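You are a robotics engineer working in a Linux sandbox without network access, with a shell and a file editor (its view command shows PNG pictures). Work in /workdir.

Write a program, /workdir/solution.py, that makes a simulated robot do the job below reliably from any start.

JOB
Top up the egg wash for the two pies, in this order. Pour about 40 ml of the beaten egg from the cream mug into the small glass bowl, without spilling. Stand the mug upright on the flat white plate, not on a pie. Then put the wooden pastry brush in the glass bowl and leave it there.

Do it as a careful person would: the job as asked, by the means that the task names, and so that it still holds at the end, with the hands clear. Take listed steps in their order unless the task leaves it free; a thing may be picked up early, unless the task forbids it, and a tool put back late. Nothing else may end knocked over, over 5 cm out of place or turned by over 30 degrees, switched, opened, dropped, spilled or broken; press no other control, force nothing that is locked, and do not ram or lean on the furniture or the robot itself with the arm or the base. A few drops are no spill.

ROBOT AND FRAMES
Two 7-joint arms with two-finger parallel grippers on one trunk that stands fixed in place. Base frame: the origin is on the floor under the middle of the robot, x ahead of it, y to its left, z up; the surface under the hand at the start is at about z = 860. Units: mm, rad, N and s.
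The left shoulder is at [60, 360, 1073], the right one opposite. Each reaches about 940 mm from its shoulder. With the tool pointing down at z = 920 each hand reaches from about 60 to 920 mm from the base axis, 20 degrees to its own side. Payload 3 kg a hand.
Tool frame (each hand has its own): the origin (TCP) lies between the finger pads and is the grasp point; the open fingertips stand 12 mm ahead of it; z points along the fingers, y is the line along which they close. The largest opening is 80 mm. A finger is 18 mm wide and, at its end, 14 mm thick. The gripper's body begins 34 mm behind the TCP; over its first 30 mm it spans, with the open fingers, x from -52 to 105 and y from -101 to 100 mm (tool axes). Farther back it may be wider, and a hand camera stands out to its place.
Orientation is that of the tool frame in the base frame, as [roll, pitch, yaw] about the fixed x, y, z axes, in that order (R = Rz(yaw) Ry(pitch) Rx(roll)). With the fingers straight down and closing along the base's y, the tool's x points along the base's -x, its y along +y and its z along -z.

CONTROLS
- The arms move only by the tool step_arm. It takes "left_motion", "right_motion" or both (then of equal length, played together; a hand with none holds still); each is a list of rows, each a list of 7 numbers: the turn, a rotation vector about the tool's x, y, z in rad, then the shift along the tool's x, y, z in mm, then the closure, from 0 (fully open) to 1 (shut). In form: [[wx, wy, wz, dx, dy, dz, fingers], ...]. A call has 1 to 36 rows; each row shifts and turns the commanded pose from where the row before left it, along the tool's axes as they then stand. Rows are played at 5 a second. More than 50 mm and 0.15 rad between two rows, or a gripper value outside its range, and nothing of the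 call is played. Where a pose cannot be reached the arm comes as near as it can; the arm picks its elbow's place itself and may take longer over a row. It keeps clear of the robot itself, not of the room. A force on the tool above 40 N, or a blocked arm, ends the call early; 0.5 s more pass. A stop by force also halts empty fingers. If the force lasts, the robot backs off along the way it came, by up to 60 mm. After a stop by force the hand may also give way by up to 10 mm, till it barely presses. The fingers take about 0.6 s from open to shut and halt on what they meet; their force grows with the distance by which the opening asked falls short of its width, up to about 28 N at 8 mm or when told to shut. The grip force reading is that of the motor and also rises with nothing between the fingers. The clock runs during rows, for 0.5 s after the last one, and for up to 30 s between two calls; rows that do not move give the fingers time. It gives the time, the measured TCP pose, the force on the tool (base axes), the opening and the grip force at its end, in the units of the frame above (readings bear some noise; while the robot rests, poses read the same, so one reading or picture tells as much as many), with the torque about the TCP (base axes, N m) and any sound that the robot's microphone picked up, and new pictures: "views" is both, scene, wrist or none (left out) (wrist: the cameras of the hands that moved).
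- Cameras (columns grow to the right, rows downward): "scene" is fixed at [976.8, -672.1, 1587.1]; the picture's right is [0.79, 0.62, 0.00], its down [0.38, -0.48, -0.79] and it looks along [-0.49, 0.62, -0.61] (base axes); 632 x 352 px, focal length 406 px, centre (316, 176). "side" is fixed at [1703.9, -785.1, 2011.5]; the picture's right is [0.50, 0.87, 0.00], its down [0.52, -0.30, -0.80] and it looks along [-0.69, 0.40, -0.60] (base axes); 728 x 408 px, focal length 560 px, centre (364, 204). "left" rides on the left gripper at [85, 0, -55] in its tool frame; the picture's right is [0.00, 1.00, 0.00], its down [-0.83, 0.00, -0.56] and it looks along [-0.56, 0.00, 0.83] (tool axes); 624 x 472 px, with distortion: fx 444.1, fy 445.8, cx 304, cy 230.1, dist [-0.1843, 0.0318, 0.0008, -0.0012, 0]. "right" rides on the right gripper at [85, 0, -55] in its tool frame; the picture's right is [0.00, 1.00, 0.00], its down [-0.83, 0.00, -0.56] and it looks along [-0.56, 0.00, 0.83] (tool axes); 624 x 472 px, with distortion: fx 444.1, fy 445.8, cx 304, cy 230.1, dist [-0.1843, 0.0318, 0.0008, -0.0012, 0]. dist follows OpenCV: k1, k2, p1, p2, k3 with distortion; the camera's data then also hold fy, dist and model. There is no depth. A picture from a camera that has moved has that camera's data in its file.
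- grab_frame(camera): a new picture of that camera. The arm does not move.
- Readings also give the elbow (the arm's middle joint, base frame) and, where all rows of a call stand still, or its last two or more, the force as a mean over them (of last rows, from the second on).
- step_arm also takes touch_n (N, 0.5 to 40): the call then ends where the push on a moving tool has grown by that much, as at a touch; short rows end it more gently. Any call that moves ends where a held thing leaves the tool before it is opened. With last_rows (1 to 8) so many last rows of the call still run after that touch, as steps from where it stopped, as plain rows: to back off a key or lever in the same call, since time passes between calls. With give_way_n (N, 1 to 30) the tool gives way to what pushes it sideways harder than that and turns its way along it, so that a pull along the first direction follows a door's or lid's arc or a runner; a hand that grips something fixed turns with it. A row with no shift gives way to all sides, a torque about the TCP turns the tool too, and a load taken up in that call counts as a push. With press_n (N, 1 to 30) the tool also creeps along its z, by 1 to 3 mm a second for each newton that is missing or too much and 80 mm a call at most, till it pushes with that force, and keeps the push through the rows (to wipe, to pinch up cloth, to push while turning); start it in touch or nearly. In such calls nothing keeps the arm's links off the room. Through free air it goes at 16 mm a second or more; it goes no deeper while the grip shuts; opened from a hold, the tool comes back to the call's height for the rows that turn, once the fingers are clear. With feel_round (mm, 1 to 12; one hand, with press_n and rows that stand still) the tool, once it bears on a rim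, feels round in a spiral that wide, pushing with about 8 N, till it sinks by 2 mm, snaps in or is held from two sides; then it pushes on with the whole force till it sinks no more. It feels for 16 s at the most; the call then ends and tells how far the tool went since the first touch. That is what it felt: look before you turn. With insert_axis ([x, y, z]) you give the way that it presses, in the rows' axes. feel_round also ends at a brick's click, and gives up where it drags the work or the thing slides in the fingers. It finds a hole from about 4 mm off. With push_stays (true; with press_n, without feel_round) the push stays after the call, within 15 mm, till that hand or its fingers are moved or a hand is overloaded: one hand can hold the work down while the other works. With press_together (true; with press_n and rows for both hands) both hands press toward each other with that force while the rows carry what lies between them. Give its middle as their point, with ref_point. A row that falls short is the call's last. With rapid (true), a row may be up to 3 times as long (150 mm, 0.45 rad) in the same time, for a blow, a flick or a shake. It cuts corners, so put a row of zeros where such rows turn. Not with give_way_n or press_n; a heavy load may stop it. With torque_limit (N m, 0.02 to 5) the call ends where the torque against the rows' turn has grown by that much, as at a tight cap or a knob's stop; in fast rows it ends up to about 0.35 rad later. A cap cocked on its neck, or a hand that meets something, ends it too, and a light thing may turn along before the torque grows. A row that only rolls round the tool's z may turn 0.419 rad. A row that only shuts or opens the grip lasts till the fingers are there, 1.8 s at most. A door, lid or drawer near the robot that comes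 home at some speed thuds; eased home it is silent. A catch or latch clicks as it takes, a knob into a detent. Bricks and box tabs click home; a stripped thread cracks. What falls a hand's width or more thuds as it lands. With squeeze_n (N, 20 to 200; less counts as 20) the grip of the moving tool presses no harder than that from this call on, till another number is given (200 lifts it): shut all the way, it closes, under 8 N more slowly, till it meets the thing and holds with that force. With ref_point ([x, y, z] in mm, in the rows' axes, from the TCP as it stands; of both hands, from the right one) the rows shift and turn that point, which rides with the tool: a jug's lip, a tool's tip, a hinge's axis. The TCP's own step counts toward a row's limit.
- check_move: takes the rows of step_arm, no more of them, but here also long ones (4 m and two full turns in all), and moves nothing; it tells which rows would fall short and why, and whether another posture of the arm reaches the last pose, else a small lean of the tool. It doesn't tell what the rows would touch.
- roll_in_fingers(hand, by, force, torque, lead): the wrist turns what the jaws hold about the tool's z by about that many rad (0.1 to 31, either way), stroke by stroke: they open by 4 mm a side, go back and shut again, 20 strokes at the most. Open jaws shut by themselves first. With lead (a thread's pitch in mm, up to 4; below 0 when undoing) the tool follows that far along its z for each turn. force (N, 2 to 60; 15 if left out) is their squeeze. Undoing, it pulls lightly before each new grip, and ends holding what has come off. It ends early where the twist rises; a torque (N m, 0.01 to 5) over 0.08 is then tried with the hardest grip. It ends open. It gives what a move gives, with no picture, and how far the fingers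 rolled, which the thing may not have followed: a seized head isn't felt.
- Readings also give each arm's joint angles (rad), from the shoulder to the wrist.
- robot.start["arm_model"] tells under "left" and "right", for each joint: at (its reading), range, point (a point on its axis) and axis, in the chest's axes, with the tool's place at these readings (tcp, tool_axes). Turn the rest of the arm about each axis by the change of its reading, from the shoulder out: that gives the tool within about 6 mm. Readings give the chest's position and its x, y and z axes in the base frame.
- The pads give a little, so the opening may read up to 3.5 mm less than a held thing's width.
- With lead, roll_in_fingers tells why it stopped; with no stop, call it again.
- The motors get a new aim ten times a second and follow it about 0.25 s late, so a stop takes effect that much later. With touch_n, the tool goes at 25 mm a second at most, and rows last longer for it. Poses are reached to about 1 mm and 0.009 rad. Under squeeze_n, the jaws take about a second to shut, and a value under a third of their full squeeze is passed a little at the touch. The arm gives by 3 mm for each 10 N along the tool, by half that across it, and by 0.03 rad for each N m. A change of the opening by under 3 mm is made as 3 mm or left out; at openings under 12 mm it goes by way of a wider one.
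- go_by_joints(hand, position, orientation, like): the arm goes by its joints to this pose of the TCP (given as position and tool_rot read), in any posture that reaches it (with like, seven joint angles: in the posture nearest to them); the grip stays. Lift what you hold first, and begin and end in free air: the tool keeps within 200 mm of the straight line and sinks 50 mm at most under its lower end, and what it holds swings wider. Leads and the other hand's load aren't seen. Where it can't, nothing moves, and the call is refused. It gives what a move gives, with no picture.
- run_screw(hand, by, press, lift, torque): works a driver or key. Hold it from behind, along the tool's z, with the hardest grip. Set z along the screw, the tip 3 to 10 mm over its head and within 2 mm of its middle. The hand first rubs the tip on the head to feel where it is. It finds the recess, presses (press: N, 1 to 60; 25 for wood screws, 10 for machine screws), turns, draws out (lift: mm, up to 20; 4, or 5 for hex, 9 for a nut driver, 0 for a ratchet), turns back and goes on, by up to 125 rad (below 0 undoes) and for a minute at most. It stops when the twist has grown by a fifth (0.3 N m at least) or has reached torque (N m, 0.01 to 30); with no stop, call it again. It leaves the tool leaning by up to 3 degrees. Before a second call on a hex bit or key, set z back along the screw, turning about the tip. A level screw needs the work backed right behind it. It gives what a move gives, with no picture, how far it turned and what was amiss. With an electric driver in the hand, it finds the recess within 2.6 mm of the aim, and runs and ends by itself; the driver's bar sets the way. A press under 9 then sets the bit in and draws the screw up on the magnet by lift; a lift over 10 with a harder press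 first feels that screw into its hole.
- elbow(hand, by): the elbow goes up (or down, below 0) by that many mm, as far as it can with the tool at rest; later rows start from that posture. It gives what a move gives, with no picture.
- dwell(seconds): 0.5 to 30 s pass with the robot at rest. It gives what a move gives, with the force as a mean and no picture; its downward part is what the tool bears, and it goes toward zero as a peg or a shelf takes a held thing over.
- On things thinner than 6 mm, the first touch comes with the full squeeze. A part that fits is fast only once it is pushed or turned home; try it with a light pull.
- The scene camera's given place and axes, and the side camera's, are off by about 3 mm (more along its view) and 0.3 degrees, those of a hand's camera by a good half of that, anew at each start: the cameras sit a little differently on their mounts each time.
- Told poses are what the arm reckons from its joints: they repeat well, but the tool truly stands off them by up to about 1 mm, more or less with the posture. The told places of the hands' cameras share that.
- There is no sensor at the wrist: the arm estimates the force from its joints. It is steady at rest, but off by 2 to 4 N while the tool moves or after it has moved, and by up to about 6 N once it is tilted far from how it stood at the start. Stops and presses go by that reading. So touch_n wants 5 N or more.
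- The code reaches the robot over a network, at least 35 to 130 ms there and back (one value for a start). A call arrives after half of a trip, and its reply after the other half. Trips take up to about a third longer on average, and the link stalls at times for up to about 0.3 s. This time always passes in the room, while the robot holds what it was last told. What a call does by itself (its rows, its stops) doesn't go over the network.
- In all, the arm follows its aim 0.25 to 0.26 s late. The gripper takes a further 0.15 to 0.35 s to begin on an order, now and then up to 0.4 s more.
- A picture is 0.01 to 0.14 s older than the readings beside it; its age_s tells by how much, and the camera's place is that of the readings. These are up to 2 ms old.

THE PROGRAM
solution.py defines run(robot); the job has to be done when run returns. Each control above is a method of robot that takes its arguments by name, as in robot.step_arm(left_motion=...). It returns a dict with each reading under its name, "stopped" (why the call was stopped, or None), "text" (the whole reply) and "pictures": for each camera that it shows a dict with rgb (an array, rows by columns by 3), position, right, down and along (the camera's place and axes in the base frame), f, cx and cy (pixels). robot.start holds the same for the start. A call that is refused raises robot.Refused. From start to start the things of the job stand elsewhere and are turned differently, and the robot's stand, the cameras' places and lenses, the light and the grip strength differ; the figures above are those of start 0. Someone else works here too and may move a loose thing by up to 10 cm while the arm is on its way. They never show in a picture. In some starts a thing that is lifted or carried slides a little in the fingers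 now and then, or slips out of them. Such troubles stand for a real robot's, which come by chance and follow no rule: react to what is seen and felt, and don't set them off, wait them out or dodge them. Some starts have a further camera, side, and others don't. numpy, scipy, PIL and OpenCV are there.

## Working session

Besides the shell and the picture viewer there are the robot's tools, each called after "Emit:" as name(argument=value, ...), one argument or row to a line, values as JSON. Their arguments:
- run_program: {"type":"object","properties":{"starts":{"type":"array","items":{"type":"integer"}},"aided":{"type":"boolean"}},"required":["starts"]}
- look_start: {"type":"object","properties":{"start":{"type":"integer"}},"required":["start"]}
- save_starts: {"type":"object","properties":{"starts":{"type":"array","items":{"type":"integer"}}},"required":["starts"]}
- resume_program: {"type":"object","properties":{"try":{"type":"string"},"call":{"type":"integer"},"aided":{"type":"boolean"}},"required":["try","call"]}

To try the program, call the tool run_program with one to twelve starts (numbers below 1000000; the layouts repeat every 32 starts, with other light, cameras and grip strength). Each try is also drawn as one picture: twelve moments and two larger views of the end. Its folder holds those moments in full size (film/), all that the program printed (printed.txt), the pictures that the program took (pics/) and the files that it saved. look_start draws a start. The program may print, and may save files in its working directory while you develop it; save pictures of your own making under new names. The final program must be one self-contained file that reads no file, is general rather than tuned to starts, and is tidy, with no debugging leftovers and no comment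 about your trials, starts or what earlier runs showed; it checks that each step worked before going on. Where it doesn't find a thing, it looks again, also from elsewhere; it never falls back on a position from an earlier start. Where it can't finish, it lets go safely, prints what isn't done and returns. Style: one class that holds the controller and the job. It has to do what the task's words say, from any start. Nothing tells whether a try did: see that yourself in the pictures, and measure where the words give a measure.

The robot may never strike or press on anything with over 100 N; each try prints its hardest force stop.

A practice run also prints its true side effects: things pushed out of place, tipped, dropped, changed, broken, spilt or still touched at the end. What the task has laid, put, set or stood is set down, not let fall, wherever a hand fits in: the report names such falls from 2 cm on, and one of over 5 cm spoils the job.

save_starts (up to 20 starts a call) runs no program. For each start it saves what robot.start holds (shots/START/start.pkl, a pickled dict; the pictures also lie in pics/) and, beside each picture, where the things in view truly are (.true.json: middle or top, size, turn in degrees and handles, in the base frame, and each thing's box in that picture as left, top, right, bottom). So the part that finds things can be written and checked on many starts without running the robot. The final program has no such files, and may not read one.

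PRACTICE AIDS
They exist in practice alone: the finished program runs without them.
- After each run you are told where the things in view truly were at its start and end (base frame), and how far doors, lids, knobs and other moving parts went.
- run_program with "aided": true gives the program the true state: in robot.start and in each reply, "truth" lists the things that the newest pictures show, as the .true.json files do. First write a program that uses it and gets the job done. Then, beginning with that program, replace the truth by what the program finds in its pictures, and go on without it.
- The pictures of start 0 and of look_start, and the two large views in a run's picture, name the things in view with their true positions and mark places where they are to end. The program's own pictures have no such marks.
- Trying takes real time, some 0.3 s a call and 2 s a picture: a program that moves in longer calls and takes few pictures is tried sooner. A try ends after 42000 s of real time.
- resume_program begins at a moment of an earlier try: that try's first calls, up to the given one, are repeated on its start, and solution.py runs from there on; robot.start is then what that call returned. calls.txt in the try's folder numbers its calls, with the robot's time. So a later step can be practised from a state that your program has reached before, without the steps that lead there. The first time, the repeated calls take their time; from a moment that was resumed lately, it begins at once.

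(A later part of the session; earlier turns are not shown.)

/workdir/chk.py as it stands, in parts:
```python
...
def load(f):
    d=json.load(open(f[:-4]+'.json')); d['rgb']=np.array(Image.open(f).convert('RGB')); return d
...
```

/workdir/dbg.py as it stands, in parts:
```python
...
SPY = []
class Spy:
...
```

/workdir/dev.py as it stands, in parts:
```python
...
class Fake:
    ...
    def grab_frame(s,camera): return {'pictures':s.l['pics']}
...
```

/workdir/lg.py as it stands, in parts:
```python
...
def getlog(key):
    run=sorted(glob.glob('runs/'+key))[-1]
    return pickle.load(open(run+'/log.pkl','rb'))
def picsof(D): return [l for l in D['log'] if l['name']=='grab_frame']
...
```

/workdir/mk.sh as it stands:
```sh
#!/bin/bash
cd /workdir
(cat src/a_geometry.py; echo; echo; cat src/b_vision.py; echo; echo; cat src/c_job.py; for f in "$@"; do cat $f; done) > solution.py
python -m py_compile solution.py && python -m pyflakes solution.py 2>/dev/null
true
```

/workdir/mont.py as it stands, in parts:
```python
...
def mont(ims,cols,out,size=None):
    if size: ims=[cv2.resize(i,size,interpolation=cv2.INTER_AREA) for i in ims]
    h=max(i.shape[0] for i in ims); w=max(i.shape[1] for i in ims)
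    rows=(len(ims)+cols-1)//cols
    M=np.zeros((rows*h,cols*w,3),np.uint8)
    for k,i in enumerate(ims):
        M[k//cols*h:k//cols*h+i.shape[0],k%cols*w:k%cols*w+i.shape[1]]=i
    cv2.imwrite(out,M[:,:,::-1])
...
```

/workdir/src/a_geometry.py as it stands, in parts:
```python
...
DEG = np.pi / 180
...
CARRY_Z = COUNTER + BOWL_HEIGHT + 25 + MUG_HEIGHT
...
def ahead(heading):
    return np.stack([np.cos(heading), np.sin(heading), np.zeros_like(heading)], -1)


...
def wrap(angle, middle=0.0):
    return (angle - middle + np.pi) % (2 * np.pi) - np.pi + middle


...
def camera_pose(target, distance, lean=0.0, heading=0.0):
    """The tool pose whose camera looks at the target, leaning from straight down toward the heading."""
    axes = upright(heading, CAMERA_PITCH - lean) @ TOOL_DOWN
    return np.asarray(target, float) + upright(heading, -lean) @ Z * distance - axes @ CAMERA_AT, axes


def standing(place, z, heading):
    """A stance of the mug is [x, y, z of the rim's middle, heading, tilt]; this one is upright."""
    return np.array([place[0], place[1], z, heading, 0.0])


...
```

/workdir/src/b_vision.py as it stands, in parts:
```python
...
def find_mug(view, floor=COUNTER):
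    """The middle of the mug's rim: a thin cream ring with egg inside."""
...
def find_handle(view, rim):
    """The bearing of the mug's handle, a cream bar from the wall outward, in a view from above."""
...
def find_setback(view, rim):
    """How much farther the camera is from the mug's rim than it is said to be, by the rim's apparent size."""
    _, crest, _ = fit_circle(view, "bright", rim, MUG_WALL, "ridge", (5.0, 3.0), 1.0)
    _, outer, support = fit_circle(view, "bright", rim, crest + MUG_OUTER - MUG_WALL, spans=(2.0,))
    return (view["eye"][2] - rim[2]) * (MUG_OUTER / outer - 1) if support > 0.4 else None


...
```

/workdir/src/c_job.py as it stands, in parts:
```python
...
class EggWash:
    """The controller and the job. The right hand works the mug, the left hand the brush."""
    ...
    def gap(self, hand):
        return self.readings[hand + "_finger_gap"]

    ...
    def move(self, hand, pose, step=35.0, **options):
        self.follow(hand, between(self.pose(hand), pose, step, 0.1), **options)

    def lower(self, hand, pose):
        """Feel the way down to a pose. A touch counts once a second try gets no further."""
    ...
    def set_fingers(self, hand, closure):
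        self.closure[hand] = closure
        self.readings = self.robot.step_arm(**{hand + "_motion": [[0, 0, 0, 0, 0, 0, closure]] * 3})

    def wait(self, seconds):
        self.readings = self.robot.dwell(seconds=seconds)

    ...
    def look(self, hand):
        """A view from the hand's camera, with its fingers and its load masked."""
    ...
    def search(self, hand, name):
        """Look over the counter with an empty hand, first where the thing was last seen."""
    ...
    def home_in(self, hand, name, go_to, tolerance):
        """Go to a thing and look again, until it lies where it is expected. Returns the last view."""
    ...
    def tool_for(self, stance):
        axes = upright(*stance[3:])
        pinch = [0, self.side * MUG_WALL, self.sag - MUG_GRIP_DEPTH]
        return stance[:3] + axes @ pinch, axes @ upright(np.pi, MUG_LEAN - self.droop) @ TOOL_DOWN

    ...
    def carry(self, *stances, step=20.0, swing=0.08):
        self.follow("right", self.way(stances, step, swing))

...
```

```bash
cd /workdir && cat src/b_vision.py
```

```text
def colour_gains(rgb):
    """Gains that make the counter, which fills most of a wide view, grey."""
    pixels = rgb[::3, ::3].reshape(-1, 3).astype(float)
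    pixels = pixels[(pixels.min(1) > 45) & (pixels.max(1) < 225)]
    return np.median(pixels.mean(1, keepdims=True) / pixels, axis=0)


def make_view(picture, gains, setback):
    """A picture with its camera, set back along its view, and the maps of brightness, warmth and egg colour."""
    rgb = cv2.GaussianBlur(picture["rgb"].astype(np.float32), (0, 0), 0.7) * np.float32(gains)
    red, green, blue = np.moveaxis(rgb, 2, 0)
    return {
        "eye": np.array(picture["position"], float) - setback * np.array(picture["along"], float),
        "axes": np.array([picture["right"], picture["down"], picture["along"]], float).T,
        "lens": np.array([[picture["f"], 0, picture["cx"]],
                          [0, picture.get("fy", picture["f"]), picture["cy"]], [0, 0, 1]], float),
        "dist": np.array(picture.get("dist", np.zeros(5)), float),
        "hidden": np.zeros(red.shape, np.uint8),
        "bright": np.log(rgb.mean(2) + 10),
        "warm": (red - blue) / (red + blue + 20),
        "egg": (red - blue) / 100,
    }


def project(view, points):
    q = (points - view["eye"]) @ view["axes"]
    depth = np.maximum(q[..., 2], 1.0)
    x, y = np.clip(q[..., 0] / depth, -3, 3), np.clip(q[..., 1] / depth, -3, 3)
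    k1, k2, p1, p2, k3 = view["dist"]
    r2 = x * x + y * y
    gain = 1 + r2 * (k1 + r2 * (k2 + r2 * k3))
    u = x * gain + 2 * p1 * x * y + p2 * (r2 + 2 * x * x)
    v = y * gain + 2 * p2 * x * y + p1 * (r2 + 2 * y * y)
    return np.stack([u, v], -1) * np.diag(view["lens"])[:2] + view["lens"][:2, 2]


def along_rays(view, points, z):
    """Where the camera's rays through these points cross the height z."""
    rays = points - view["eye"]
    return view["eye"] + rays * ((z - view["eye"][2]) / rays[..., 2])[..., None]


def hide(view, points):
    """Mark the outline of these points as blocked by the hand or its load."""
    cv2.fillConvexPoly(view["hidden"], cv2.convexHull(np.int32(project(view, points))), 1)


def sample(view, name, points):
    """A map's values at a 2D array of points; NaN where the camera doesn't see them."""
    image = np.where(view["hidden"], np.float32("nan"), view[name])
    pixels = np.float32(project(view, points))
    return cv2.remap(image, pixels[..., 0], pixels[..., 1], cv2.INTER_LINEAR, borderValue=np.nan)


def polar(centre, radii, count=120):
    """Points round a level circle: one row for each angle, one column for each radius."""
    return centre + ahead(np.arange(count) * 2 * np.pi / count)[:, None] * np.asarray(radii, float)[:, None]


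def typical(view, name, centre, radii, percent=50):
    """A percentile of a map over level circles; NaN if none of them shows."""
    values = sample(view, name, polar(centre, radii))
    values = values[np.isfinite(values)]
    return np.percentile(values, percent) if values.size else np.nan


def floor_grid(view, z, step):
    """A level grid over what the camera sees at height z; columns run along x, rows along y."""
    middle = along_rays(view, view["eye"] + view["axes"][:, 2], z)
    reach = min(1.1 * np.linalg.norm(middle - view["eye"]) + 50, 600)
    x, y = np.meshgrid(*[np.arange(-reach, reach, step)] * 2)
    return middle + x[..., None] * X + y[..., None] * Y


def circle_candidates(view, name, z, edges, count=6, step=2.0):
    """Likely centres of level circles with the given (radius, sign of the outward change) edges."""
    grid = floor_grid(view, z, step)
    image = cv2.GaussianBlur(sample(view, name, grid), (5, 5), 0.8)
    slope = np.nan_to_num(np.stack(np.gradient(image)))
    slope /= np.linalg.norm(slope, axis=0) + 0.05
    half = int(max(radius for radius, _ in edges) / step) + 3
    offset = np.mgrid[-half:half + 1, -half:half + 1] * step
    distance = np.maximum(np.linalg.norm(offset, axis=0), 1e-6)
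    ring = sum(sign * np.exp(-0.5 * ((distance - radius) / (0.6 * step)) ** 2) for radius, sign in edges)
    score = sum(cv2.filter2D(s, -1, np.float32(ring * o / distance), borderType=cv2.BORDER_CONSTANT)
                for s, o in zip(slope, offset))
    peaks = np.argwhere((score == cv2.dilate(score, np.ones((13, 13)))) & (score > 0))
    return [grid[tuple(p)] for p in sorted(peaks, key=lambda p: -score[tuple(p)])[:count]]


def strongest_edges(view, name, points, kind="fall"):
    """In each row of points, the one where the map falls or has a ridge most clearly; and how many rows show."""
    values = sample(view, name, points)
    pitch = np.linalg.norm(points[0, 1] - points[0, 0])
    if kind == "ridge":
        response = -gaussian_filter1d(values, 1.3 / pitch, axis=1, order=2, mode="nearest") / pitch ** 2
    else:
        response = -gaussian_filter1d(values, 0.5 / pitch, axis=1, order=1, mode="nearest") / pitch
    visible = np.isfinite(response).all(1)
    response, points = response[visible], points[visible]
    best = response.argmax(1)
    rows = np.flatnonzero((best > 1) & (best < points.shape[1] - 2) & (response.max(1) > 0.012))
    return points[rows, best[rows]], len(points)


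def fit_circle(view, name, centre, radius, kind="fall", spans=(6.0, 3.0), slack=0.8):
    """Centre, radius and the share of the visible arc (half a turn at least) that bears them out."""
    fit, support = np.array([centre[0], centre[1], radius], float), 0.0
    for span in spans:
        radii = fit[2] + np.arange(-span, span, 0.1)
        edge, visible = strongest_edges(view, name, polar(at_height(fit, centre[2]), radii), kind)
        if len(edge) < 15:
            return np.array(centre), radius, 0.0
        result = least_squares(lambda c: np.linalg.norm(edge[:, :2] - c[:2], axis=1) - c[2], fit,
                               loss="cauchy", f_scale=slack / 2)
        fit, support = result.x, np.sum(np.abs(result.fun) < slack) / max(visible, 60)
    return at_height(fit, centre[2]), fit[2], support


def surface_of(view, centre, radius, profile):
    """The middle of a liquid's surface, from its apparent circle and the vessel's profile."""
    heights = COUNTER + np.arange(5.0, profile[0][-1], 0.02)
    apparent = radius * (view["eye"][2] - heights) / (view["eye"][2] - centre[2])
    return along_rays(view, centre, heights[np.abs(apparent - radius_at(profile, heights)).argmin()])


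def find_mug(view, floor=COUNTER):
    """The middle of the mug's rim: a thin cream ring with egg inside."""
    z = floor + MUG_HEIGHT
    for guess in circle_candidates(view, "bright", z, [(MUG_WALL - 2.5, 1), (MUG_WALL + 2.5, -1)]):
        centre, radius, support = fit_circle(view, "bright", guess, MUG_WALL, "ridge", (5.0, 3.0), 1.0)
        inside = np.arange(4, 34, 3)
        cream = typical(view, "warm", centre, [radius])
        if (support > 0.7 and abs(radius - MUG_WALL) < 3.0 and cream < 0.22
                and typical(view, "warm", centre, inside, 90) > cream + 0.12
                and typical(view, "bright", centre, [radius]) > typical(view, "bright", centre, inside) + 0.2):
            return centre
    return None


def refit_rim(view, rim, axes, pinch):
    """The middle of the held mug's rim, fitted to the arc that shows; the mug may shift and lean in the pinch."""
    def placed(shift):
        lean = turn(axes[:, :2] @ shift[3:])
        return pinch + axes @ shift[:3] + lean @ (rim - pinch), lean @ axes

    def crest(shift, span):
        middle, frame = placed(shift)
        points = middle + polar(np.zeros(3), MUG_WALL + np.arange(-span, span, 0.1)) @ frame.T
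        return strongest_edges(view, "bright", points, "ridge")

    def misfit(shift, points):
        middle, frame = placed(shift)
        rays = points - view["eye"]
        hits = view["eye"] + rays * ((middle - view["eye"]) @ frame[:, 2] / (rays @ frame[:, 2]))[:, None]
        return np.append(np.linalg.norm(hits - middle, axis=1) - MUG_WALL, shift / [10, 3, 10, 0.1, 0.3])

    shift = np.zeros(5)
    for span in (12.0, 6.0, 3.0):
        points, visible = crest(shift, span)
        if len(points) < 20:
            return None
        result = least_squares(misfit, shift, args=(points,), loss="cauchy", f_scale=0.4, x_scale=[1, 1, 1, 0.02, 0.02])
        shift = result.x
    return placed(shift)[0] if np.sum(np.abs(result.fun[:-5]) < 0.6) > 0.7 * visible else None


def find_droop(view, pinch, axes, side, depth):
    """How far the held mug has swung back from these axes: the lean that puts its foot's outline on an edge."""
    roll, droop = (grid.ravel() * DEG for grid in np.meshgrid(np.arange(12), np.arange(0, 36, 0.5)))
    frames = (axes @ turn(np.outer(side * roll, X) - np.outer(droop, Y))).transpose(0, 2, 1)
    foot, arc = np.array([0, -side * MUG_WALL, depth - MUG_HEIGHT]), ahead(side * np.arange(10, 76, 5) * DEG)
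    inside, outside = (pinch + (foot + arc * (MUG_FOOT + d)) @ frames for d in (-1, 1))
    step = sum(np.abs(sample(view, name, inside) - sample(view, name, outside)) / unit
               for name, unit in (("bright", 0.3), ("warm", 0.1)))
    score = np.nan_to_num(np.tanh(step)).mean(1)
    return droop[score.argmax()] if score.max() > 0.7 else None


def find_handle(view, rim):
    """The bearing of the mug's handle, a cream bar from the wall outward, in a view from above."""
    headings = np.arange(180) * 2 * DEG

    def band(name, radii, offsets):
        points = (at_height(rim, rim[2] - 17) + ahead(headings)[:, None, None] * radii[:, None, None]
                  + ahead(headings + np.pi / 2)[:, None, None] * np.array(offsets, float)[:, None])
        return sample(view, name, points.reshape(180, -1, 3)).reshape(points.shape[:3]).mean(2)

    def bar(radii):
        score = 0
        for name, unit in (("bright", 0.4), ("warm", 0.06)):
            flanks = np.maximum(band(name, radii, [-12, -10]), band(name, radii, [10, 12]))
            score = score + np.clip((band(name, radii, [-3, 0, 3]) - flanks) / unit, -0.3, 1)
        return np.nan_to_num(score).mean(1)

    radii = np.arange(50.0, 66.0, 2.0)
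    wooden = np.nan_to_num(band("warm", radii, [0]).mean(1)) > 0.24
    score = bar(radii) - np.maximum(bar(np.arange(80.0, 96.0, 2.0)), 0) - wooden
    score = gaussian_filter1d(score, 1.0, mode="wrap")
    return headings[score.argmax()] if score.max() > 0.3 else None


def find_setback(view, rim):
    """How much farther the camera is from the mug's rim than it is said to be, by the rim's apparent size."""
    _, crest, _ = fit_circle(view, "bright", rim, MUG_WALL, "ridge", (5.0, 3.0), 1.0)
    _, outer, support = fit_circle(view, "bright", rim, crest + MUG_OUTER - MUG_WALL, spans=(2.0,))
    return (view["eye"][2] - rim[2]) * (MUG_OUTER / outer - 1) if support > 0.4 else None


def find_mug_fill(view, rim):
    """The volume of egg in the standing mug, from a view straight into it."""
    heights = COUNTER + np.arange(8.0, 80.0, 0.5)
    rings = np.stack([polar(at_height(rim, z), [radius_at(MUG_PROFILE, z)])[:, 0] for z in heights], 1)
    warmth = np.nanmedian(sample(view, "warm", rings), axis=0)
    z = heights[gaussian_filter1d(warmth, 3.0, order=1).argmin()]
    centre, radius, support = fit_circle(view, "warm", at_height(rim, z), radius_at(MUG_PROFILE, z), spans=(3.0, 2.0))
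    return egg_in_mug(surface_of(view, centre, radius, MUG_PROFILE)[2]) if support > 0.4 else None


def find_pool(view):
    """The middle of the egg's surface in the bowl: an orange disc, brighter than what lies round it."""
    found = []
    for size in range(38, 51, 3):
        for guess in circle_candidates(view, "egg", COUNTER + 24, [(size, -1)], count=3):
            centre, radius, support = fit_circle(view, "egg", guess, size, spans=(4.0, 2.5))
            inside, outside = np.arange(5, radius - 2, 4), [radius + 4, radius + 8]
            if (support > 0.45 and 34 < radius < 54 and typical(view, "warm", centre, inside, 25) > 0.15
                    and typical(view, "bright", centre, inside) > typical(view, "bright", centre, outside) + 0.15):
                contrast = typical(view, "egg", centre, [radius - 2], 30) - typical(view, "egg", centre, [radius + 2])
                found.append((support * np.nan_to_num(contrast), centre, radius))
    if not found:
        return None
    _, centre, radius = max(found, key=lambda f: f[0])
    centre, radius, _ = fit_circle(view, "egg", centre, radius, spans=(4.0, 2.5, 2.5))
    return surface_of(view, centre, radius, BOWL_PROFILE)


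def refit_pool(view, pool, free):
    """Fit the pool to whatever arc of its edge shows. Free: "place" or "level"; the other is kept."""
    pool = pool.copy()
    index = [0, 1] if free == "place" else [2]
    for span in (7.0, 3.0):
        radii = radius_at(BOWL_PROFILE, pool[2]) + np.arange(-span, span, 0.1)
        edge, _ = strongest_edges(view, "egg", polar(pool, radii, 360))
        if len(edge) < 20:
            return None

        def misfit(values):
            pool[index] = values
            distance = np.linalg.norm(along_rays(view, edge, pool[2])[:, :2] - pool[:2], axis=1)
            return distance - radius_at(BOWL_PROFILE, pool[2])

        result = least_squares(misfit, pool[index], loss="cauchy", f_scale=0.3)
        pool[index] = result.x
    return pool if np.sum(np.abs(result.fun) < 1.2) >= max(20, 0.5 * len(edge)) else None


def find_plate(view):
    """The middle of the plate: a smooth white disc, wider than a pie."""
    z = COUNTER + PLATE_HEIGHT
    for guess in circle_candidates(view, "bright", z, [(PLATE_RADIUS + d, -1) for d in (-2, 0, 2)]):
        centre, radius, support = fit_circle(view, "bright", guess, PLATE_RADIUS, spans=(8.0, 4.0), slack=1.5)
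        border = [radius - 12, radius - 6]
        if (support > 0.6 and abs(radius - PLATE_RADIUS) < 6 and abs(typical(view, "warm", centre, border)) < 0.08
                and typical(view, "bright", centre, border, 20) > typical(view, "bright", centre, [radius + 6]) + 0.15):
            return centre
    return None


def find_brush(view):
    """The brush on the counter, a thin wooden bar: [x, y, z of its tip, the heading in which it points]."""
    step = 2.0
    grid = floor_grid(view, COUNTER + BRUSH_AXIS, step)
    wood = np.clip((np.nan_to_num(sample(view, "warm", grid)) - 0.1) / 0.1, 0, 1)
    y, x = np.mgrid[-40:41, -40:41] * step
    found = []
    for heading in np.arange(0, 180, 4) * DEG:
        along = np.abs(x * np.cos(heading) + y * np.sin(heading)) < 75
        across = np.abs(y * np.cos(heading) - x * np.sin(heading))
        core, flank = along & (across < 4), along & (across > 14) & (across < 20)
        score = cv2.filter2D(wood, -1, np.float32(core / core.sum() - 2 * flank / flank.sum()),
                             borderType=cv2.BORDER_CONSTANT)
        found.append((score.max(), grid[np.unravel_index(score.argmax(), score.shape)], heading))
    for score, middle, heading in sorted(found, key=lambda f: -f[0])[:4]:
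        brush = trace_brush(view, middle, heading) if score > 0.4 else None
        if brush is not None:
            return brush
    return None


def trace_brush(view, middle, heading):
    """Follow a wooden bar to its ends. The brush's head is the wider one."""
    along, across = np.arange(-150.0, 150.5), np.arange(-15.0, 15.1, 0.5)
    for _ in range(3):
        forward, left = ahead(heading), ahead(heading + np.pi / 2)
        warmth = sample(view, "warm", middle + along[:, None, None] * forward + across[:, None] * left)
        wood = np.nan_to_num(warmth) > 0.5 * np.nanpercentile(warmth[100:200], 90)
        width = wood.sum(1) * 0.5
        present = cv2.morphologyEx(np.uint8((width > 5) & (width < 28))[None], cv2.MORPH_CLOSE, np.ones((1, 5)))
        labels = cv2.connectedComponents(present)[1][0]
        run = np.flatnonzero((labels == labels[150]) & (width > 0))
        if not labels[150] or len(run) < 120:
            return None
        slope, offset = np.polyfit(along[run], (wood[run] * across).sum(1) / wood[run].sum(1), 1)
        shift = along[run[[0, -1]]].mean()
        middle, heading = middle + forward * shift + left * (offset + slope * shift), heading + np.arctan(slope)
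    if abs(run[-1] - run[0] - BRUSH_LENGTH) > 16:
        return None
    wider_ahead = np.mean(width[run[-65:-10]]) - np.mean(width[run[10:65]])
    if abs(wider_ahead) < 1.5:
        return None
    heading = wrap(heading if wider_ahead > 0 else heading + np.pi)
    return np.append(middle + ahead(heading) * (BRUSH_LENGTH - (run[-1] - run[0]) / 2), heading)


def find_leaning_brush(view, pool):
    """The bearing of a wooden handle that rises from the bowl over its rim."""
    headings, reach = np.arange(180) * 2 * DEG, np.arange(58.0, 105.0, 3.0)
    rise = COUNTER + BOWL_HEIGHT + 6 + (reach - BOWL_RADIUS + 4) * np.tan(BRUSH_DIP)
    line = at_height(pool, 0) + ahead(headings)[:, None] * reach[:, None] + rise[:, None] * Z
    core, left, right = (sample(view, "warm", line + ahead(headings + np.pi / 2)[:, None] * offset)
                         for offset in (0, 12, -12))
    share = np.mean((core > 0.14) & (core > np.fmax(left, right) + 0.06), axis=1)
    return headings[gaussian_filter1d(share, 1.0, mode="wrap").argmax()] if share.max() > 0.5 else None
```

```bash
cd /workdir && for s in 22051 26154 21026; do echo "== $s"; ls runs/033_start$s; cat runs/033_start$s/printed.txt; head -40 runs/033_start$s/calls.txt | cut -c1-200; done
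```

```text
== 22051
calls.txt
film
film.png
pics
printed.txt
solution.py
Trouble with pouring 40 ml of egg into the bowl: the mug has slid too far in the fingers.
Trouble with pouring 40 ml of egg into the bowl: the mug slipped out of the fingers.
Trouble with pouring 40 ml of egg into the bowl: the mug is nowhere in sight.
Poured 37 ml.
All done.
1 2.8 s step_arm
2 2.9 s check_move
3 4.6 s step_arm
4 4.8 s grab_frame
5 8.0 s step_arm
6 8.1 s check_move
7 11.5 s step_arm
8 11.6 s grab_frame
9 11.8 s check_move
10 14.3 s step_arm
11 14.4 s grab_frame
12 16.6 s step_arm
13 16.6 s grab_frame
14 16.8 s grab_frame
15 16.8 s check_move
16 19.0 s step_arm
17 19.1 s grab_frame
18 20.3 s step_arm
19 22.4 s step_arm
20 24.0 s step_arm
21 24.1 s grab_frame
22 26.2 s step_arm
23 26.3 s grab_frame
24 27.1 s step_arm
25 30.3 s step_arm
26 31.2 s step_arm
27 32.6 s step_arm
28 33.8 s step_arm
29 34.8 s step_arm
30 36.1 s step_arm
31 38.9 s step_arm
32 39.0 s check_move
33 41.5 s step_arm
34 41.6 s grab_frame
35 44.5 s step_arm
36 44.6 s check_move
37 44.7 s check_move
38 48.9 s step_arm
39 49.0 s grab_frame
40 49.1 s check_move
== 26154
calls.txt
film
film.png
pics
printed.txt
solution.py
Trouble with pouring 40 ml of egg into the bowl: the mug slipped out of the fingers.
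Poured 39 ml.
All done.
1 2.6 s step_arm
2 2.6 s check_move
3 4.5 s step_arm
4 4.6 s grab_frame
5 7.8 s step_arm
6 7.8 s check_move
7 11.1 s step_arm
8 11.2 s grab_frame
9 11.3 s check_move
10 13.7 s step_arm
11 13.7 s grab_frame
12 15.7 s step_arm
13 15.8 s grab_frame
14 15.8 s grab_frame
15 15.9 s check_move
16 18.5 s step_arm
17 18.5 s grab_frame
18 19.7 s step_arm
19 21.8 s step_arm
20 23.4 s step_arm
21 23.4 s grab_frame
22 25.3 s step_arm
23 26.9 s step_arm
24 28.2 s step_arm
25 31.5 s step_arm
26 31.6 s check_move
27 35.1 s step_arm
28 35.1 s grab_frame
29 39.0 s step_arm
30 39.0 s check_move
31 39.1 s check_move
32 39.1 s check_move
33 42.5 s step_arm
34 42.6 s grab_frame
35 42.7 s check_move
36 45.3 s step_arm
37 45.4 s grab_frame
38 46.8 s step_arm
39 46.8 s grab_frame
40 46.9 s check_move
== 21026
calls.txt
film
film.png
pics
printed.txt
solution.py
Trouble with pouring 40 ml of egg into the bowl: the mug slipped out of the fingers.
Trouble with pouring 40 ml of egg into the bowl: the mug is nowhere in sight.
Trouble with pouring 40 ml of egg into the bowl: the mug is nowhere in sight.
Trouble with pouring 40 ml of egg into the bowl: the mug is nowhere in sight.
Trouble with pouring 40 ml of egg into the bowl: the mug is nowhere in sight.
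Trouble with pouring 40 ml of egg into the bowl: the mug is nowhere in sight.
Trouble with pouring 40 ml of egg into the bowl: the mug is nowhere in sight.
Trouble with pouring 40 ml of egg into the bowl: the mug is nowhere in sight.
Not done: pouring 40 ml of egg into the bowl; standing the mug on the plate; putting the brush in the bowl.
1 2.4 s step_arm
2 2.5 s check_move
3 4.8 s step_arm
4 4.9 s grab_frame
5 8.2 s step_arm
6 8.3 s check_move
7 11.6 s step_arm
8 11.7 s grab_frame
9 11.8 s check_move
10 14.1 s step_arm
11 14.1 s grab_frame
12 16.2 s step_arm
13 16.3 s grab_frame
14 16.4 s grab_frame
15 16.5 s check_move
16 19.1 s step_arm
17 19.1 s grab_frame
18 20.4 s step_arm
19 22.6 s step_arm
20 24.2 s step_arm
21 24.2 s grab_frame
22 26.4 s step_arm
23 26.5 s grab_frame
24 26.6 s check_move
25 27.1 s step_arm
26 28.7 s step_arm
27 29.9 s step_arm
28 33.3 s step_arm
29 33.3 s check_move
30 36.7 s step_arm
31 36.8 s grab_frame
32 40.5 s step_arm
33 40.6 s check_move
34 40.6 s check_move
35 40.7 s check_move
36 44.3 s step_arm
37 44.4 s grab_frame
38 44.6 s check_move
39 47.2 s step_arm
40 47.2 s grab_frame
```

```bash
cd /workdir && cat dev.py && cat final.sh && cat dbg3.py && cat shots/0/pics/*scene*.true.json | head -100
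```

```text
import pickle,glob,sys,time
exec(open('/workdir/src/a_geometry.py').read()+'\n'+open('/workdir/src/b_vision.py').read()+'\n'+open('/workdir/src/c_job.py').read())
from lg import getlog,picsof
from mont import mont
np.set_printoptions(precision=2,suppress=True,linewidth=200)
class Fake:
    def __init__(s,l): s.start=l['rd']; s.l=l
    def grab_frame(s,camera): return {'pictures':s.l['pics']}
def jobat(D,l,held=None,side=1):
    j=EggWash(Fake(l)); j.gains=D['gains']; j.setback=dict(D.get('setback',{})); j.held=held; j.side=side; return j
def handof(l): return list(l['pics'])[0]
def tr(l,name):
    for t in l['truth'] or []:
        if t['name']==name: return t
#!/bin/bash
cd /workdir
(cat src/a_geometry.py; echo; echo; cat src/b_vision.py; echo; echo; grep -v '^ *note(' src/c_job.py) > solution.py
python -m py_compile solution.py; awk 'length>120{print FILENAME": "FNR" too long"}' solution.py; grep -n "note\|truth" solution.py
python - <<'P'
import re
s=open('/workdir/solution.py').read()
names=set(re.findall(r'\b[A-Z][A-Z_]+\b',s))|set(re.findall(r'def (\w+)',s))
print('used once:',[n for n in names if len(re.findall(r'\b'+n+r'\b',s))<2])
P

def note(*a): pass
def run(robot):
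    j = EggWash(robot)
    j.park('left')
    j.carry(standing((380, -200), CARRY_Z + 60, 230 * DEG), step=35, swing=0.1)
    j.carry(standing((420, -50), CARRY_Z + 60, 330 * DEG), step=35, swing=0.1)
    for pool in ((540, 220), (471, 267), (571, 150), (471, 167)):
        pool = np.array([*pool, 881.0])
        for side in (1, -1):
            j.side = side; out = []
            for heading in (345, 330, 315, 300, 285, 270):
                best = None
                for droop in (0, 8, 16, 24):
                    j.droop = droop * DEG
                    if not j.can_carry(*[pouring(pool, heading * DEG, t * DEG) for t in (15, 50, 80)]): break
                    best = droop
                out.append((heading, best))
            print(pool[:2], side, out)
{"time_s": 0.0, "things": [{"name": "mug", "centre": [371.0, -252.0, 907.0], "size": [116.0, 78.0, 95.0], "yaw": 63.0, "tilt": 0, "foot_top_z": [860.0, 955.0], "handles": [[396.0, -204.0, 915.0]], "box": [200, 194, 251, 244]}, {"name": "glass bowl", "centre": [471.0, 117.0, 887.0], "size": [114.0, 112.0, 55.0], "yaw": 90.0, "tilt": 0, "foot_top_z": [860.0, 915.0], "box": [329, 148, 370, 179]}, {"name": "side plate", "centre": [848.0, 4.0, 870.0], "size": [200.0, 197.0, 20.0], "yaw": -174.0, "tilt": 0, "foot_top_z": [860.0, 880.0], "box": [414, 223, 505, 291]}, {"name": "pastry brush", "centre": [371.0, 1.0, 869.0], "size": [185.0, 19.0, 20.0], "yaw": -87.0, "tilt": 18, "foot_top_z": [853.0, 884.0], "box": [274, 162, 317, 198]}, {"name": "meat pie", "centre": [547.0, -292.0, 881.0], "size": [159.0, 159.0, 43.0], "yaw": 90.0, "tilt": 0, "foot_top_z": [860.0, 903.0], "box": [232, 238, 308, 300]}, {"name": "fork", "centre": [491.0, 209.0, 866.0], "size": [170.0, 24.0, 12.0], "yaw": -38.0, "tilt": 0, "foot_top_z": [860.0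, 872.0], "box": [361, 146, 384, 177]}, {"name": "meat pie", "centre": [548.0, -72.0, 881.0], "size": [165.0, 165.0, 43.0], "yaw": 90.0, "tilt": 0, "foot_top_z": [860.0, 903.0], "box": [298, 189, 366, 238]}, {"name": "rolling pin", "centre": [659.0, 230.0, 881.0], "size": [360.0, 42.0, 42.0], "yaw": -15.0, "tilt": 8, "foot_top_z": [857.0, 904.0], "box": [379, 142, 484, 213]}, {"name": "flour bag", "centre": [627.0, -521.0, 946.0], "size": [98.0, 62.0, 173.0], "yaw": 134.0, "tilt": 0, "foot_top_z": [860.0, 1033.0], "box": [177, 302, 232, 352]}]}
```

```bash
cd /workdir && python - <<'P'
import json,glob
for s in sorted(glob.glob('shots/*'),key=lambda s:int(s.split('/')[1])):
    T={}
    for f in glob.glob(s+'/pics/*.true.json'):
        for t in json.load(open(f))['things']: T.setdefault(t['name'],t)
    print(s,[(n[:5],T[n]['centre'][:2],T[n]['yaw']) for n in ('mug','glass bowl','side plate') if n in T],T.get('mug',{}).get('size'))
P
cat > x1.py <<'P'

def run(robot):
    spy = Spy(robot); j = EggWash(spy); SPY.append(spy)
    def tell(tag, pic=True):
        t = None
        if pic:
            r = spy.grab_frame(camera='right')
            t = [x for x in r['truth'] if x['name'] == 'mug']
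        print(spy.n, tag, 'F', j.readings['right_ft_force'], 'gap', j.gap('right'), j.readings['right_grasp_force'], j.readings['stopped'], t and (t[0]['centre'], t[0]['yaw'], t[0]['tilt']))
    try:
        j.search("right", "mug")
        view = j.home_in("right", "mug", lambda rim: j.move("right", camera_pose(rim, 190, 0, 0.3)), 8.0)
        rim = j.seen["mug"]
        j.setback["right"] = find_setback(view, rim)
        view = j.look("right")
        handle = find_handle(view, rim)
        j.side = 0
        heading = min((wrap(handle + s * o * DEG, 220 * DEG) for s in (1, -1) for o in (135,)), key=lambda h: abs(h - 225 * DEG))
        print('handle', handle / DEG, 'heading', heading / DEG)
        j.carry(standing(rim, CARRY_Z, heading), step=30.0, swing=0.1)
        rim = find_mug(j.look("right")); print('rim', rim)
        back = lambda d, z=0: standing(rim - d * ahead(heading), rim[2] + z, heading)
        j.carry(back(35, 40)); tell('above')
        j.carry(back(35, 0), step=8); tell('behind')
        for d in (25, 20, 16, 12, 8, 4, 0):
            j.carry(back(d), step=2); tell('short %d' % d)
        j.set_fingers('right', 1.0); tell('shut')
        j.carry(back(0, 80), step=10); tell('lifted')
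        for tilt in (30, 55):
            s = back(0, 80); s[4] = tilt * DEG; j.carry(s); j.wait(1.0); tell('tilt %d' % tilt)
        j.carry(back(0, 80)); tell('upright')
        j.carry(back(0, 15)); j.lower('right', j.tool_for(back(0, -5))); tell('down')
        j.set_fingers('right', 0.0); tell('open')
        j.carry(back(35, 0), step=5); tell('retreated')
        j.carry(back(35, 60)); tell('up')
    except Exception:
        traceback.print_exc(file=sys.stdout)
    finally:
        pickle.dump(dict(log=spy.log, gains=j.gains, setback=j.setback, truth0=robot.start.get('truth')), open('log.pkl', 'wb'))
P
./mk.sh dbg.py x1.py
```

```text
shots/0 [('mug', [371.0, -252.0], 63.0), ('glass', [471.0, 117.0], 90.0), ('side ', [848.0, 4.0], -174.0)] [116.0, 78.0, 95.0]
shots/1 [('mug', [260.0, -199.0], 87.0), ('glass', [371.0, 167.0], 90.0), ('side ', [758.0, -133.0], -16.0)] [116.0, 78.0, 95.0]
shots/2 [('mug', [328.0, -209.0], 152.0), ('glass', [421.0, 167.0], 90.0), ('side ', [867.0, -157.0], 179.0)] [116.0, 78.0, 95.0]
shots/3 [('mug', [278.0, -158.0], -116.0), ('glass', [371.0, 167.0], 90.0), ('side ', [720.0, 46.0], 82.0)] [116.0, 78.0, 95.0]
shots/4 [('mug', [330.0, -238.0], 157.0), ('glass', [421.0, 117.0], 90.0), ('side ', [805.0, -195.0], 133.0)] [116.0, 78.0, 95.0]
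shots/5 [('mug', [369.0, -366.0], 114.0), ('glass', [471.0, 67.0], 90.0), ('side ', [858.0, -75.0], -102.0)] [116.0, 78.0, 95.0]
shots/6 [('mug', [376.0, -175.0], -162.0), ('glass', [471.0, 167.0], 90.0), ('side ', [884.0, -57.0], 37.0)] [116.0, 78.0, 95.0]
shots/7 [('mug', [374.0, -242.0], -132.0), ('glass', [471.0, 67.0], 90.0), ('side ', [813.0, -168.0], 142.0)] [116.0, 78.0, 95.0]
shots/8 [('mug', [326.0, -320.0], -33.0), ('glass', [421.0, 117.0], 90.0), ('side ', [823.0, -209.0], -17.0)] [116.0, 78.0, 95.0]
shots/9 [('mug', [379.0, -300.0], -126.0), ('glass', [471.0, 117.0], 90.0), ('side ', [808.0, -71.0], -106.0)] [116.0, 78.0, 95.0]
shots/10 [('mug', [326.0, -170.0], 151.0), ('glass', [421.0, 117.0], 90.0), ('side ', [794.0, -24.0], -93.0)] [116.0, 78.0, 95.0]
shots/11 [('mug', [379.0, -294.0], -37.0), ('glass', [471.0, 117.0], 90.0), ('side ', [792.0, -177.0], -89.0)] [116.0, 78.0, 95.0]
shots/12 [('mug', [339.0, -182.0], -96.0), ('glass', [421.0, 117.0], 90.0), ('side ', [878.0, -92.0], 24.0)] [116.0, 78.0, 95.0]
shots/13 [('mug', [378.0, -313.0], 144.0), ('glass', [471.0, 117.0], 90.0), ('side ', [830.0, -150.0], -7.0)] [116.0, 78.0, 95.0]
shots/14 [('mug', [371.0, -286.0], -6.0), ('glass', [471.0, 117.0], 90.0), ('side ', [850.0, -63.0], -31.0)] [116.0, 78.0, 95.0]
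shots/15 [('mug', [333.0, -270.0], 37.0), ('glass', [421.0, 117.0], 90.0), ('side ', [754.0, -186.0], 108.0)] [116.0, 78.0, 95.0]
shots/16 [('mug', [383.0, -198.0], -73.0), ('glass', [471.0, 117.0], 90.0), ('side ', [799.0, -87.0], -109.0)] [116.0, 78.0, 95.0]
shots/17 [('mug', [271.0, -208.0], 178.0), ('glass', [371.0, 117.0], 90.0), ('side ', [764.0, -22.0], -38.0)] [116.0, 78.0, 95.0]
shots/18 [('mug', [372.0, -235.0], 173.0), ('glass', [471.0, 117.0], 90.0), ('side ', [910.0, -13.0], -174.0)] [116.0, 78.0, 95.0]
shots/19 [('mug', [340.0, -198.0], 115.0), ('glass', [421.0, 117.0], 90.0), ('side ', [845.0, -67.0], -82.0)] [116.0, 78.0, 95.0]
shots/20 [('mug', [386.0, -179.0], 62.0), ('glass', [471.0, 167.0], 90.0), ('side ', [914.0, -20.0], 12.0)] [116.0, 78.0, 95.0]
shots/21 [('mug', [377.0, -361.0], -6.0), ('glass', [471.0, 117.0], 90.0), ('side ', [897.0, -171.0], -47.0)] [116.0, 78.0, 95.0]
shots/22 [('mug', [329.0, -279.0], 164.0), ('glass', [421.0, 117.0], 90.0), ('side ', [798.0, -97.0], 18.0)] [116.0, 78.0, 95.0]
shots/23 [('mug', [314.0, -180.0], -82.0), ('glass', [421.0, 117.0], 90.0), ('side ', [852.0, -22.0], 162.0)] [116.0, 78.0, 95.0]
shots/24 [('mug', [326.0, -237.0], 57.0), ('glass', [421.0, 117.0], 90.0), ('side ', [871.0, -128.0], -33.0)] [116.0, 78.0, 95.0]
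shots/25 [('mug', [322.0, -216.0], 13.0), ('glass', [421.0, 67.0], 90.0), ('side ', [763.0, -136.0], 164.0)] [116.0, 78.0, 95.0]
shots/26 [('mug', [322.0, -264.0], -109.0), ('glass', [421.0, 67.0], 90.0), ('side ', [785.0, -171.0], 81.0)] [116.0, 78.0, 95.0]
shots/27 [('mug', [311.0, -229.0], 93.0), ('glass', [421.0, 67.0], 90.0), ('side ', [764.0, -261.0], 156.0)] [116.0, 78.0, 95.0]
shots/28 [('mug', [362.0, -301.0], 82.0), ('glass', [471.0, 167.0], 90.0), ('side ', [768.0, 55.0], 102.0)] [116.0, 78.0, 95.0]
shots/29 [('mug', [328.0, -181.0], -128.0), ('glass', [421.0, 167.0], 90.0), ('side ', [827.0, -69.0], 178.0)] [116.0, 78.0, 95.0]
shots/30 [('mug', [309.0, -318.0], -93.0), ('glass', [421.0, 117.0], 90.0), ('side ', [792.0, -93.0], 131.0)] [116.0, 78.0, 95.0]
shots/31 [('mug', [324.0, -215.0], -118.0), ('glass', [421.0, 117.0], 90.0), ('side ', [711.0, 26.0], 84.0)] [116.0, 78.0, 95.0]
shots/32 [('mug', [371.0, -252.0], 63.0), ('glass', [471.0, 117.0], 90.0), ('side ', [848.0, 4.0], -174.0)] [116.0, 78.0, 95.0]
shots/33 [('mug', [260.0, -199.0], 87.0), ('glass', [371.0, 167.0], 90.0), ('side ', [758.0, -133.0], -16.0)] [116.0, 78.0, 95.0]
shots/34 [('mug', [328.0, -209.0], 152.0), ('glass', [421.0, 167.0], 90.0), ('side ', [867.0, -157.0], 179.0)] [116.0, 78.0, 95.0]
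shots/35 [('mug', [278.0, -158.0], -116.0), ('glass', [371.0, 167.0], 90.0), ('side ', [720.0, 46.0], 82.0)] [116.0, 78.0, 95.0]
shots/36 [('mug', [330.0, -238.0], 156.0), ('glass', [421.0, 117.0], 90.0), ('side ', [805.0, -195.0], 133.0)] [116.0, 78.0, 95.0]
shots/37 [('mug', [369.0, -367.0], 114.0), ('glass', [471.0, 67.0], 90.0), ('side ', [858.0, -75.0], -102.0)] [116.0, 78.0, 95.0]
shots/38 [('mug', [376.0, -175.0], -161.0), ('glass', [471.0, 167.0], 90.0), ('side ', [884.0, -57.0], 37.0)] [116.0, 78.0, 95.0]
shots/39 [('mug', [374.0, -242.0], -132.0), ('glass', [471.0, 67.0], 90.0), ('side ', [813.0, -168.0], 142.0)] [116.0, 78.0, 95.0]
```

Emit:
run_program(
  starts=[0],
  aided=true,
)

```text
start 0: the program ran to its end; ended at 8 s after 11 calls; force stops 1, the hardest at 46 N; side effects: none; picture: runs/034_start0/film.png
truly, at the start (base frame, mm): mug middle [371.0, -252.0, 907.0], turned 63.0 degrees; glass bowl middle [471.0, 117.0, 887.0], turned 90.0 degrees; side plate middle [848.0, 4.0, 870.0], turned -174.0 degrees; pastry brush middle [371.0, 1.0, 869.0], turned -87.0 degrees; meat pie middle [547.0, -292.0, 881.0], turned 90.0 degrees; fork middle [491.0, 209.0, 866.0], turned -38.0 degrees; meat pie middle [548.0, -72.0, 881.0], turned 90.0 degrees; rolling pin middle [659.0, 230.0, 881.0], turned -15.0 degrees; flour bag middle [627.0, -521.0, 946.0], turned 134.0 degrees
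truly, at the end (base frame, mm): mug middle [371.0, -253.0, 907.0], turned 62.0 degrees; glass bowl middle [471.0, 117.0, 887.0], turned 90.0 degrees; side plate middle [848.0, 4.0, 870.0], turned -174.0 degrees; pastry brush middle [371.0, 1.0, 869.0], turned -87.0 degrees; meat pie middle [547.0, -292.0, 881.0], turned 90.0 degrees; meat pie middle [548.0, -72.0, 881.0], turned 90.0 degrees; flour bag middle [627.0, -521.0, 946.0], turned 134.0 degrees; fork middle [491.0, 209.0, 866.0], turned -38.0 degrees; rolling pin middle [659.0, 230.0, 881.0], turned -15.0 degrees; dough ball middle [588.0, -633.0, 884.0]
handle 64.0 heading 198.99999999999997
rim [ 365.2 -269.3  955. ]
10 above F [-0.5, 1.3, -0.6] gap 79.9 0.0 None ([371.0, -252.0, 907.0], 63.0, 0)
Traceback (most recent call last):
  File "solution.py", line 1006, in run
    j.carry(back(35, 0), step=8); tell('behind')
    ~~~~~~~^^^^^^^^^^^^^^^^^^^^^
  File "solution.py", line 659, in carry
    self.follow("right", self.way(stances, step, swing))
    ~~~~~~~~~~~^^^^^^^^^^^^^^^^^^^^^^^^^^^^^^^^^^^^^^^^^
  File "solution.py", line 527, in follow
    raise RuntimeError(f"the {hand} arm was stopped: {self.readings['stopped']}")
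RuntimeError: the right arm was stopped: stopped in row 6 (right hand): the force on the tool passed its limit at 46 N (the readings are from after the stop); the commanded pose is now the measured one
```

```bash
cd /workdir && ls runs/034_start0/pics runs/034_start0; cat runs/034_start0/calls.txt; python - <<'P'
from dev import *
D=getlog('034_start0')
ims=[]
for l in picsof(D):
    print(l['n'],l['tag'],l['rd']['right_position'],l['pics']['right']['position'],l['pics']['right'].get('age_s'))
    ims.append(l['pics']['right']['rgb'])
mont(ims,3,'v/a.png',(624,472))
P
```

```text
runs/034_start0:
calls.txt
film
film.png
log.pkl
notes.txt
pics
printed.txt
solution.py

runs/034_start0/pics:
000_left.json
000_left.png
000_right.json
000_right.png
000_scene.json
000_scene.png
000_side.json
000_side.png
003_right.json
003_right.png
005_right.json
005_right.png
006_right.json
006_right.png
009_right.json
009_right.png
011_right.json
011_right.png
1 0.1 s check_move
2 1.8 s step_arm
3 1.9 s grab_frame
4 3.9 s step_arm
5 4.0 s grab_frame
6 4.1 s grab_frame
7 5.0 s step_arm
8 5.1 s grab_frame
9 6.3 s step_arm
10 6.3 s grab_frame
11 8.3 s step_arm
3 search/look [398.9, -230.2, 1268.3] [ 355.2 -230.9 1360.4] 0.014
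5 home_in/look [402.8, -257.7, 1051.4] [ 365.8 -270.1 1145.6] 0.015
6 look [402.8, -257.7, 1051.4] [ 365.8 -270.1 1145.6] 0.028
8 look [365.8, -269.0, 1018.4] [ 329.7 -282.1 1112.9] 0.035
10 tell [398.0, -258.4, 978.9] [ 362.4 -271.2 1073.3] 0.018
```

View /workdir/v/a.png

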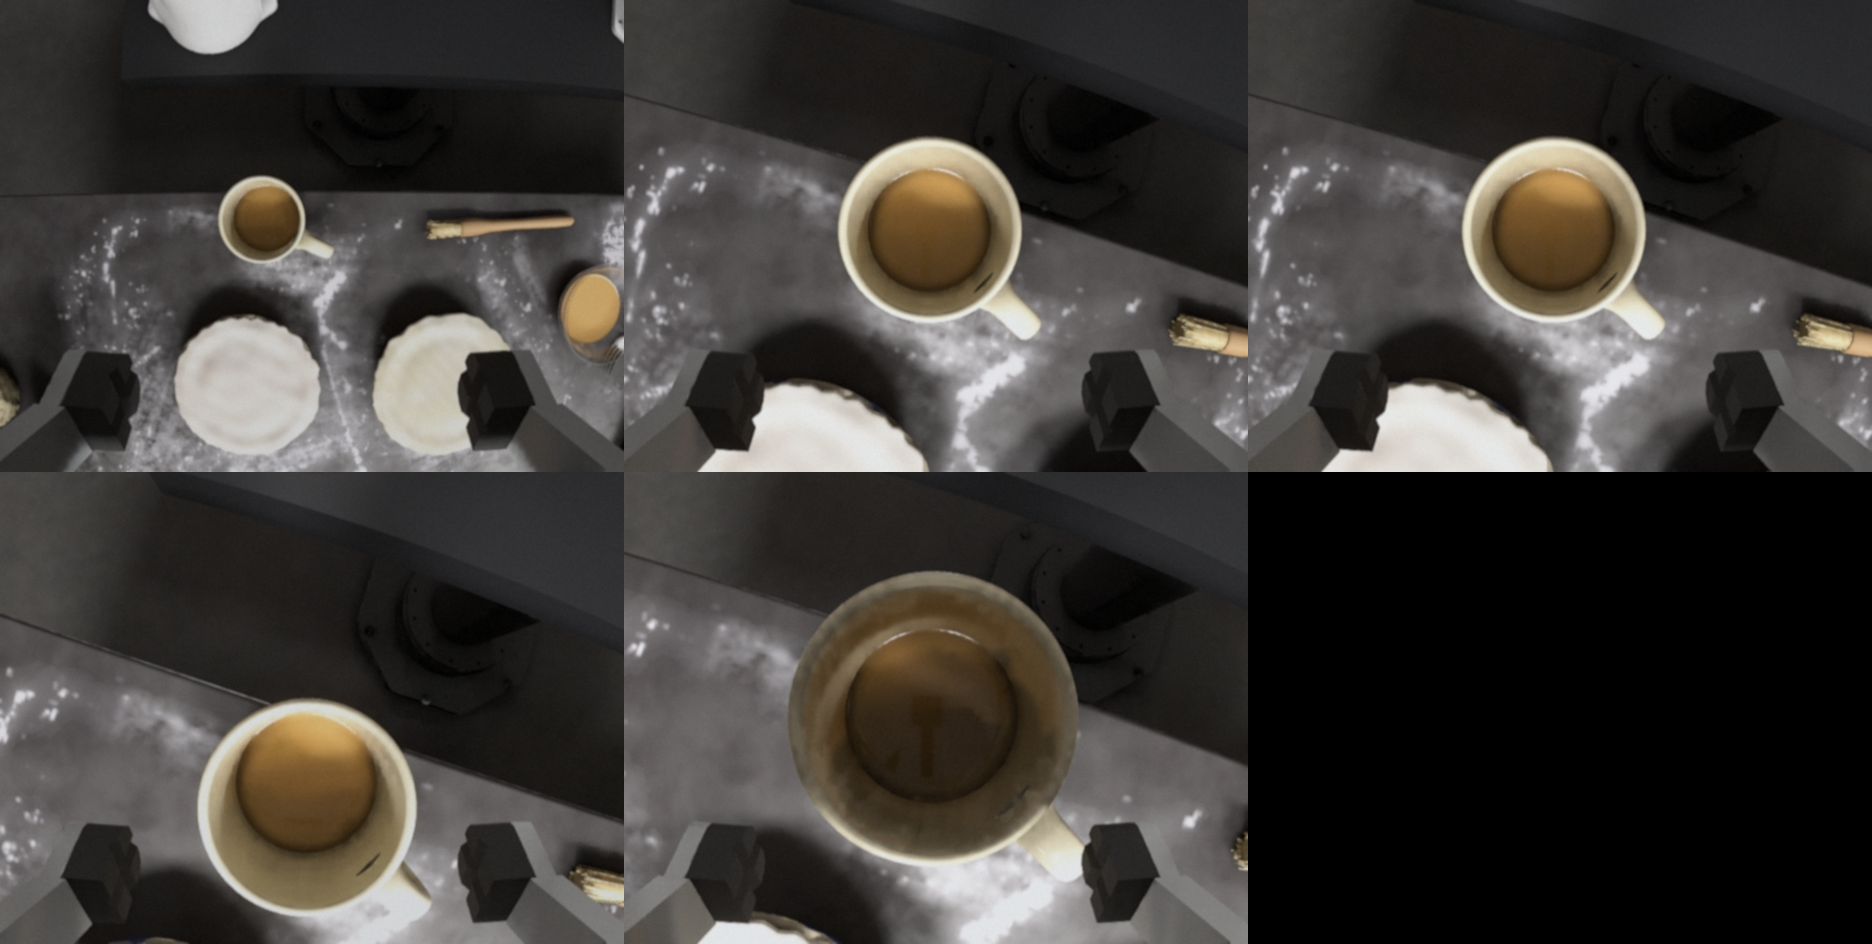

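```bash
cd /workdir && sed -i 's/for o in (135,)/for o in (55,)/; s/wrap(handle + s \* o \* DEG, 220 \* DEG)/wrap(handle + s * o * DEG, 220 * DEG)/' x1.py && sed -i 's/j.carry(back(35, 0), step=8)/j.lower("right", j.tool_for(back(35, 0)))/' x1.py && ./mk.sh dbg.py x1.py
```

```text
(no output)
```

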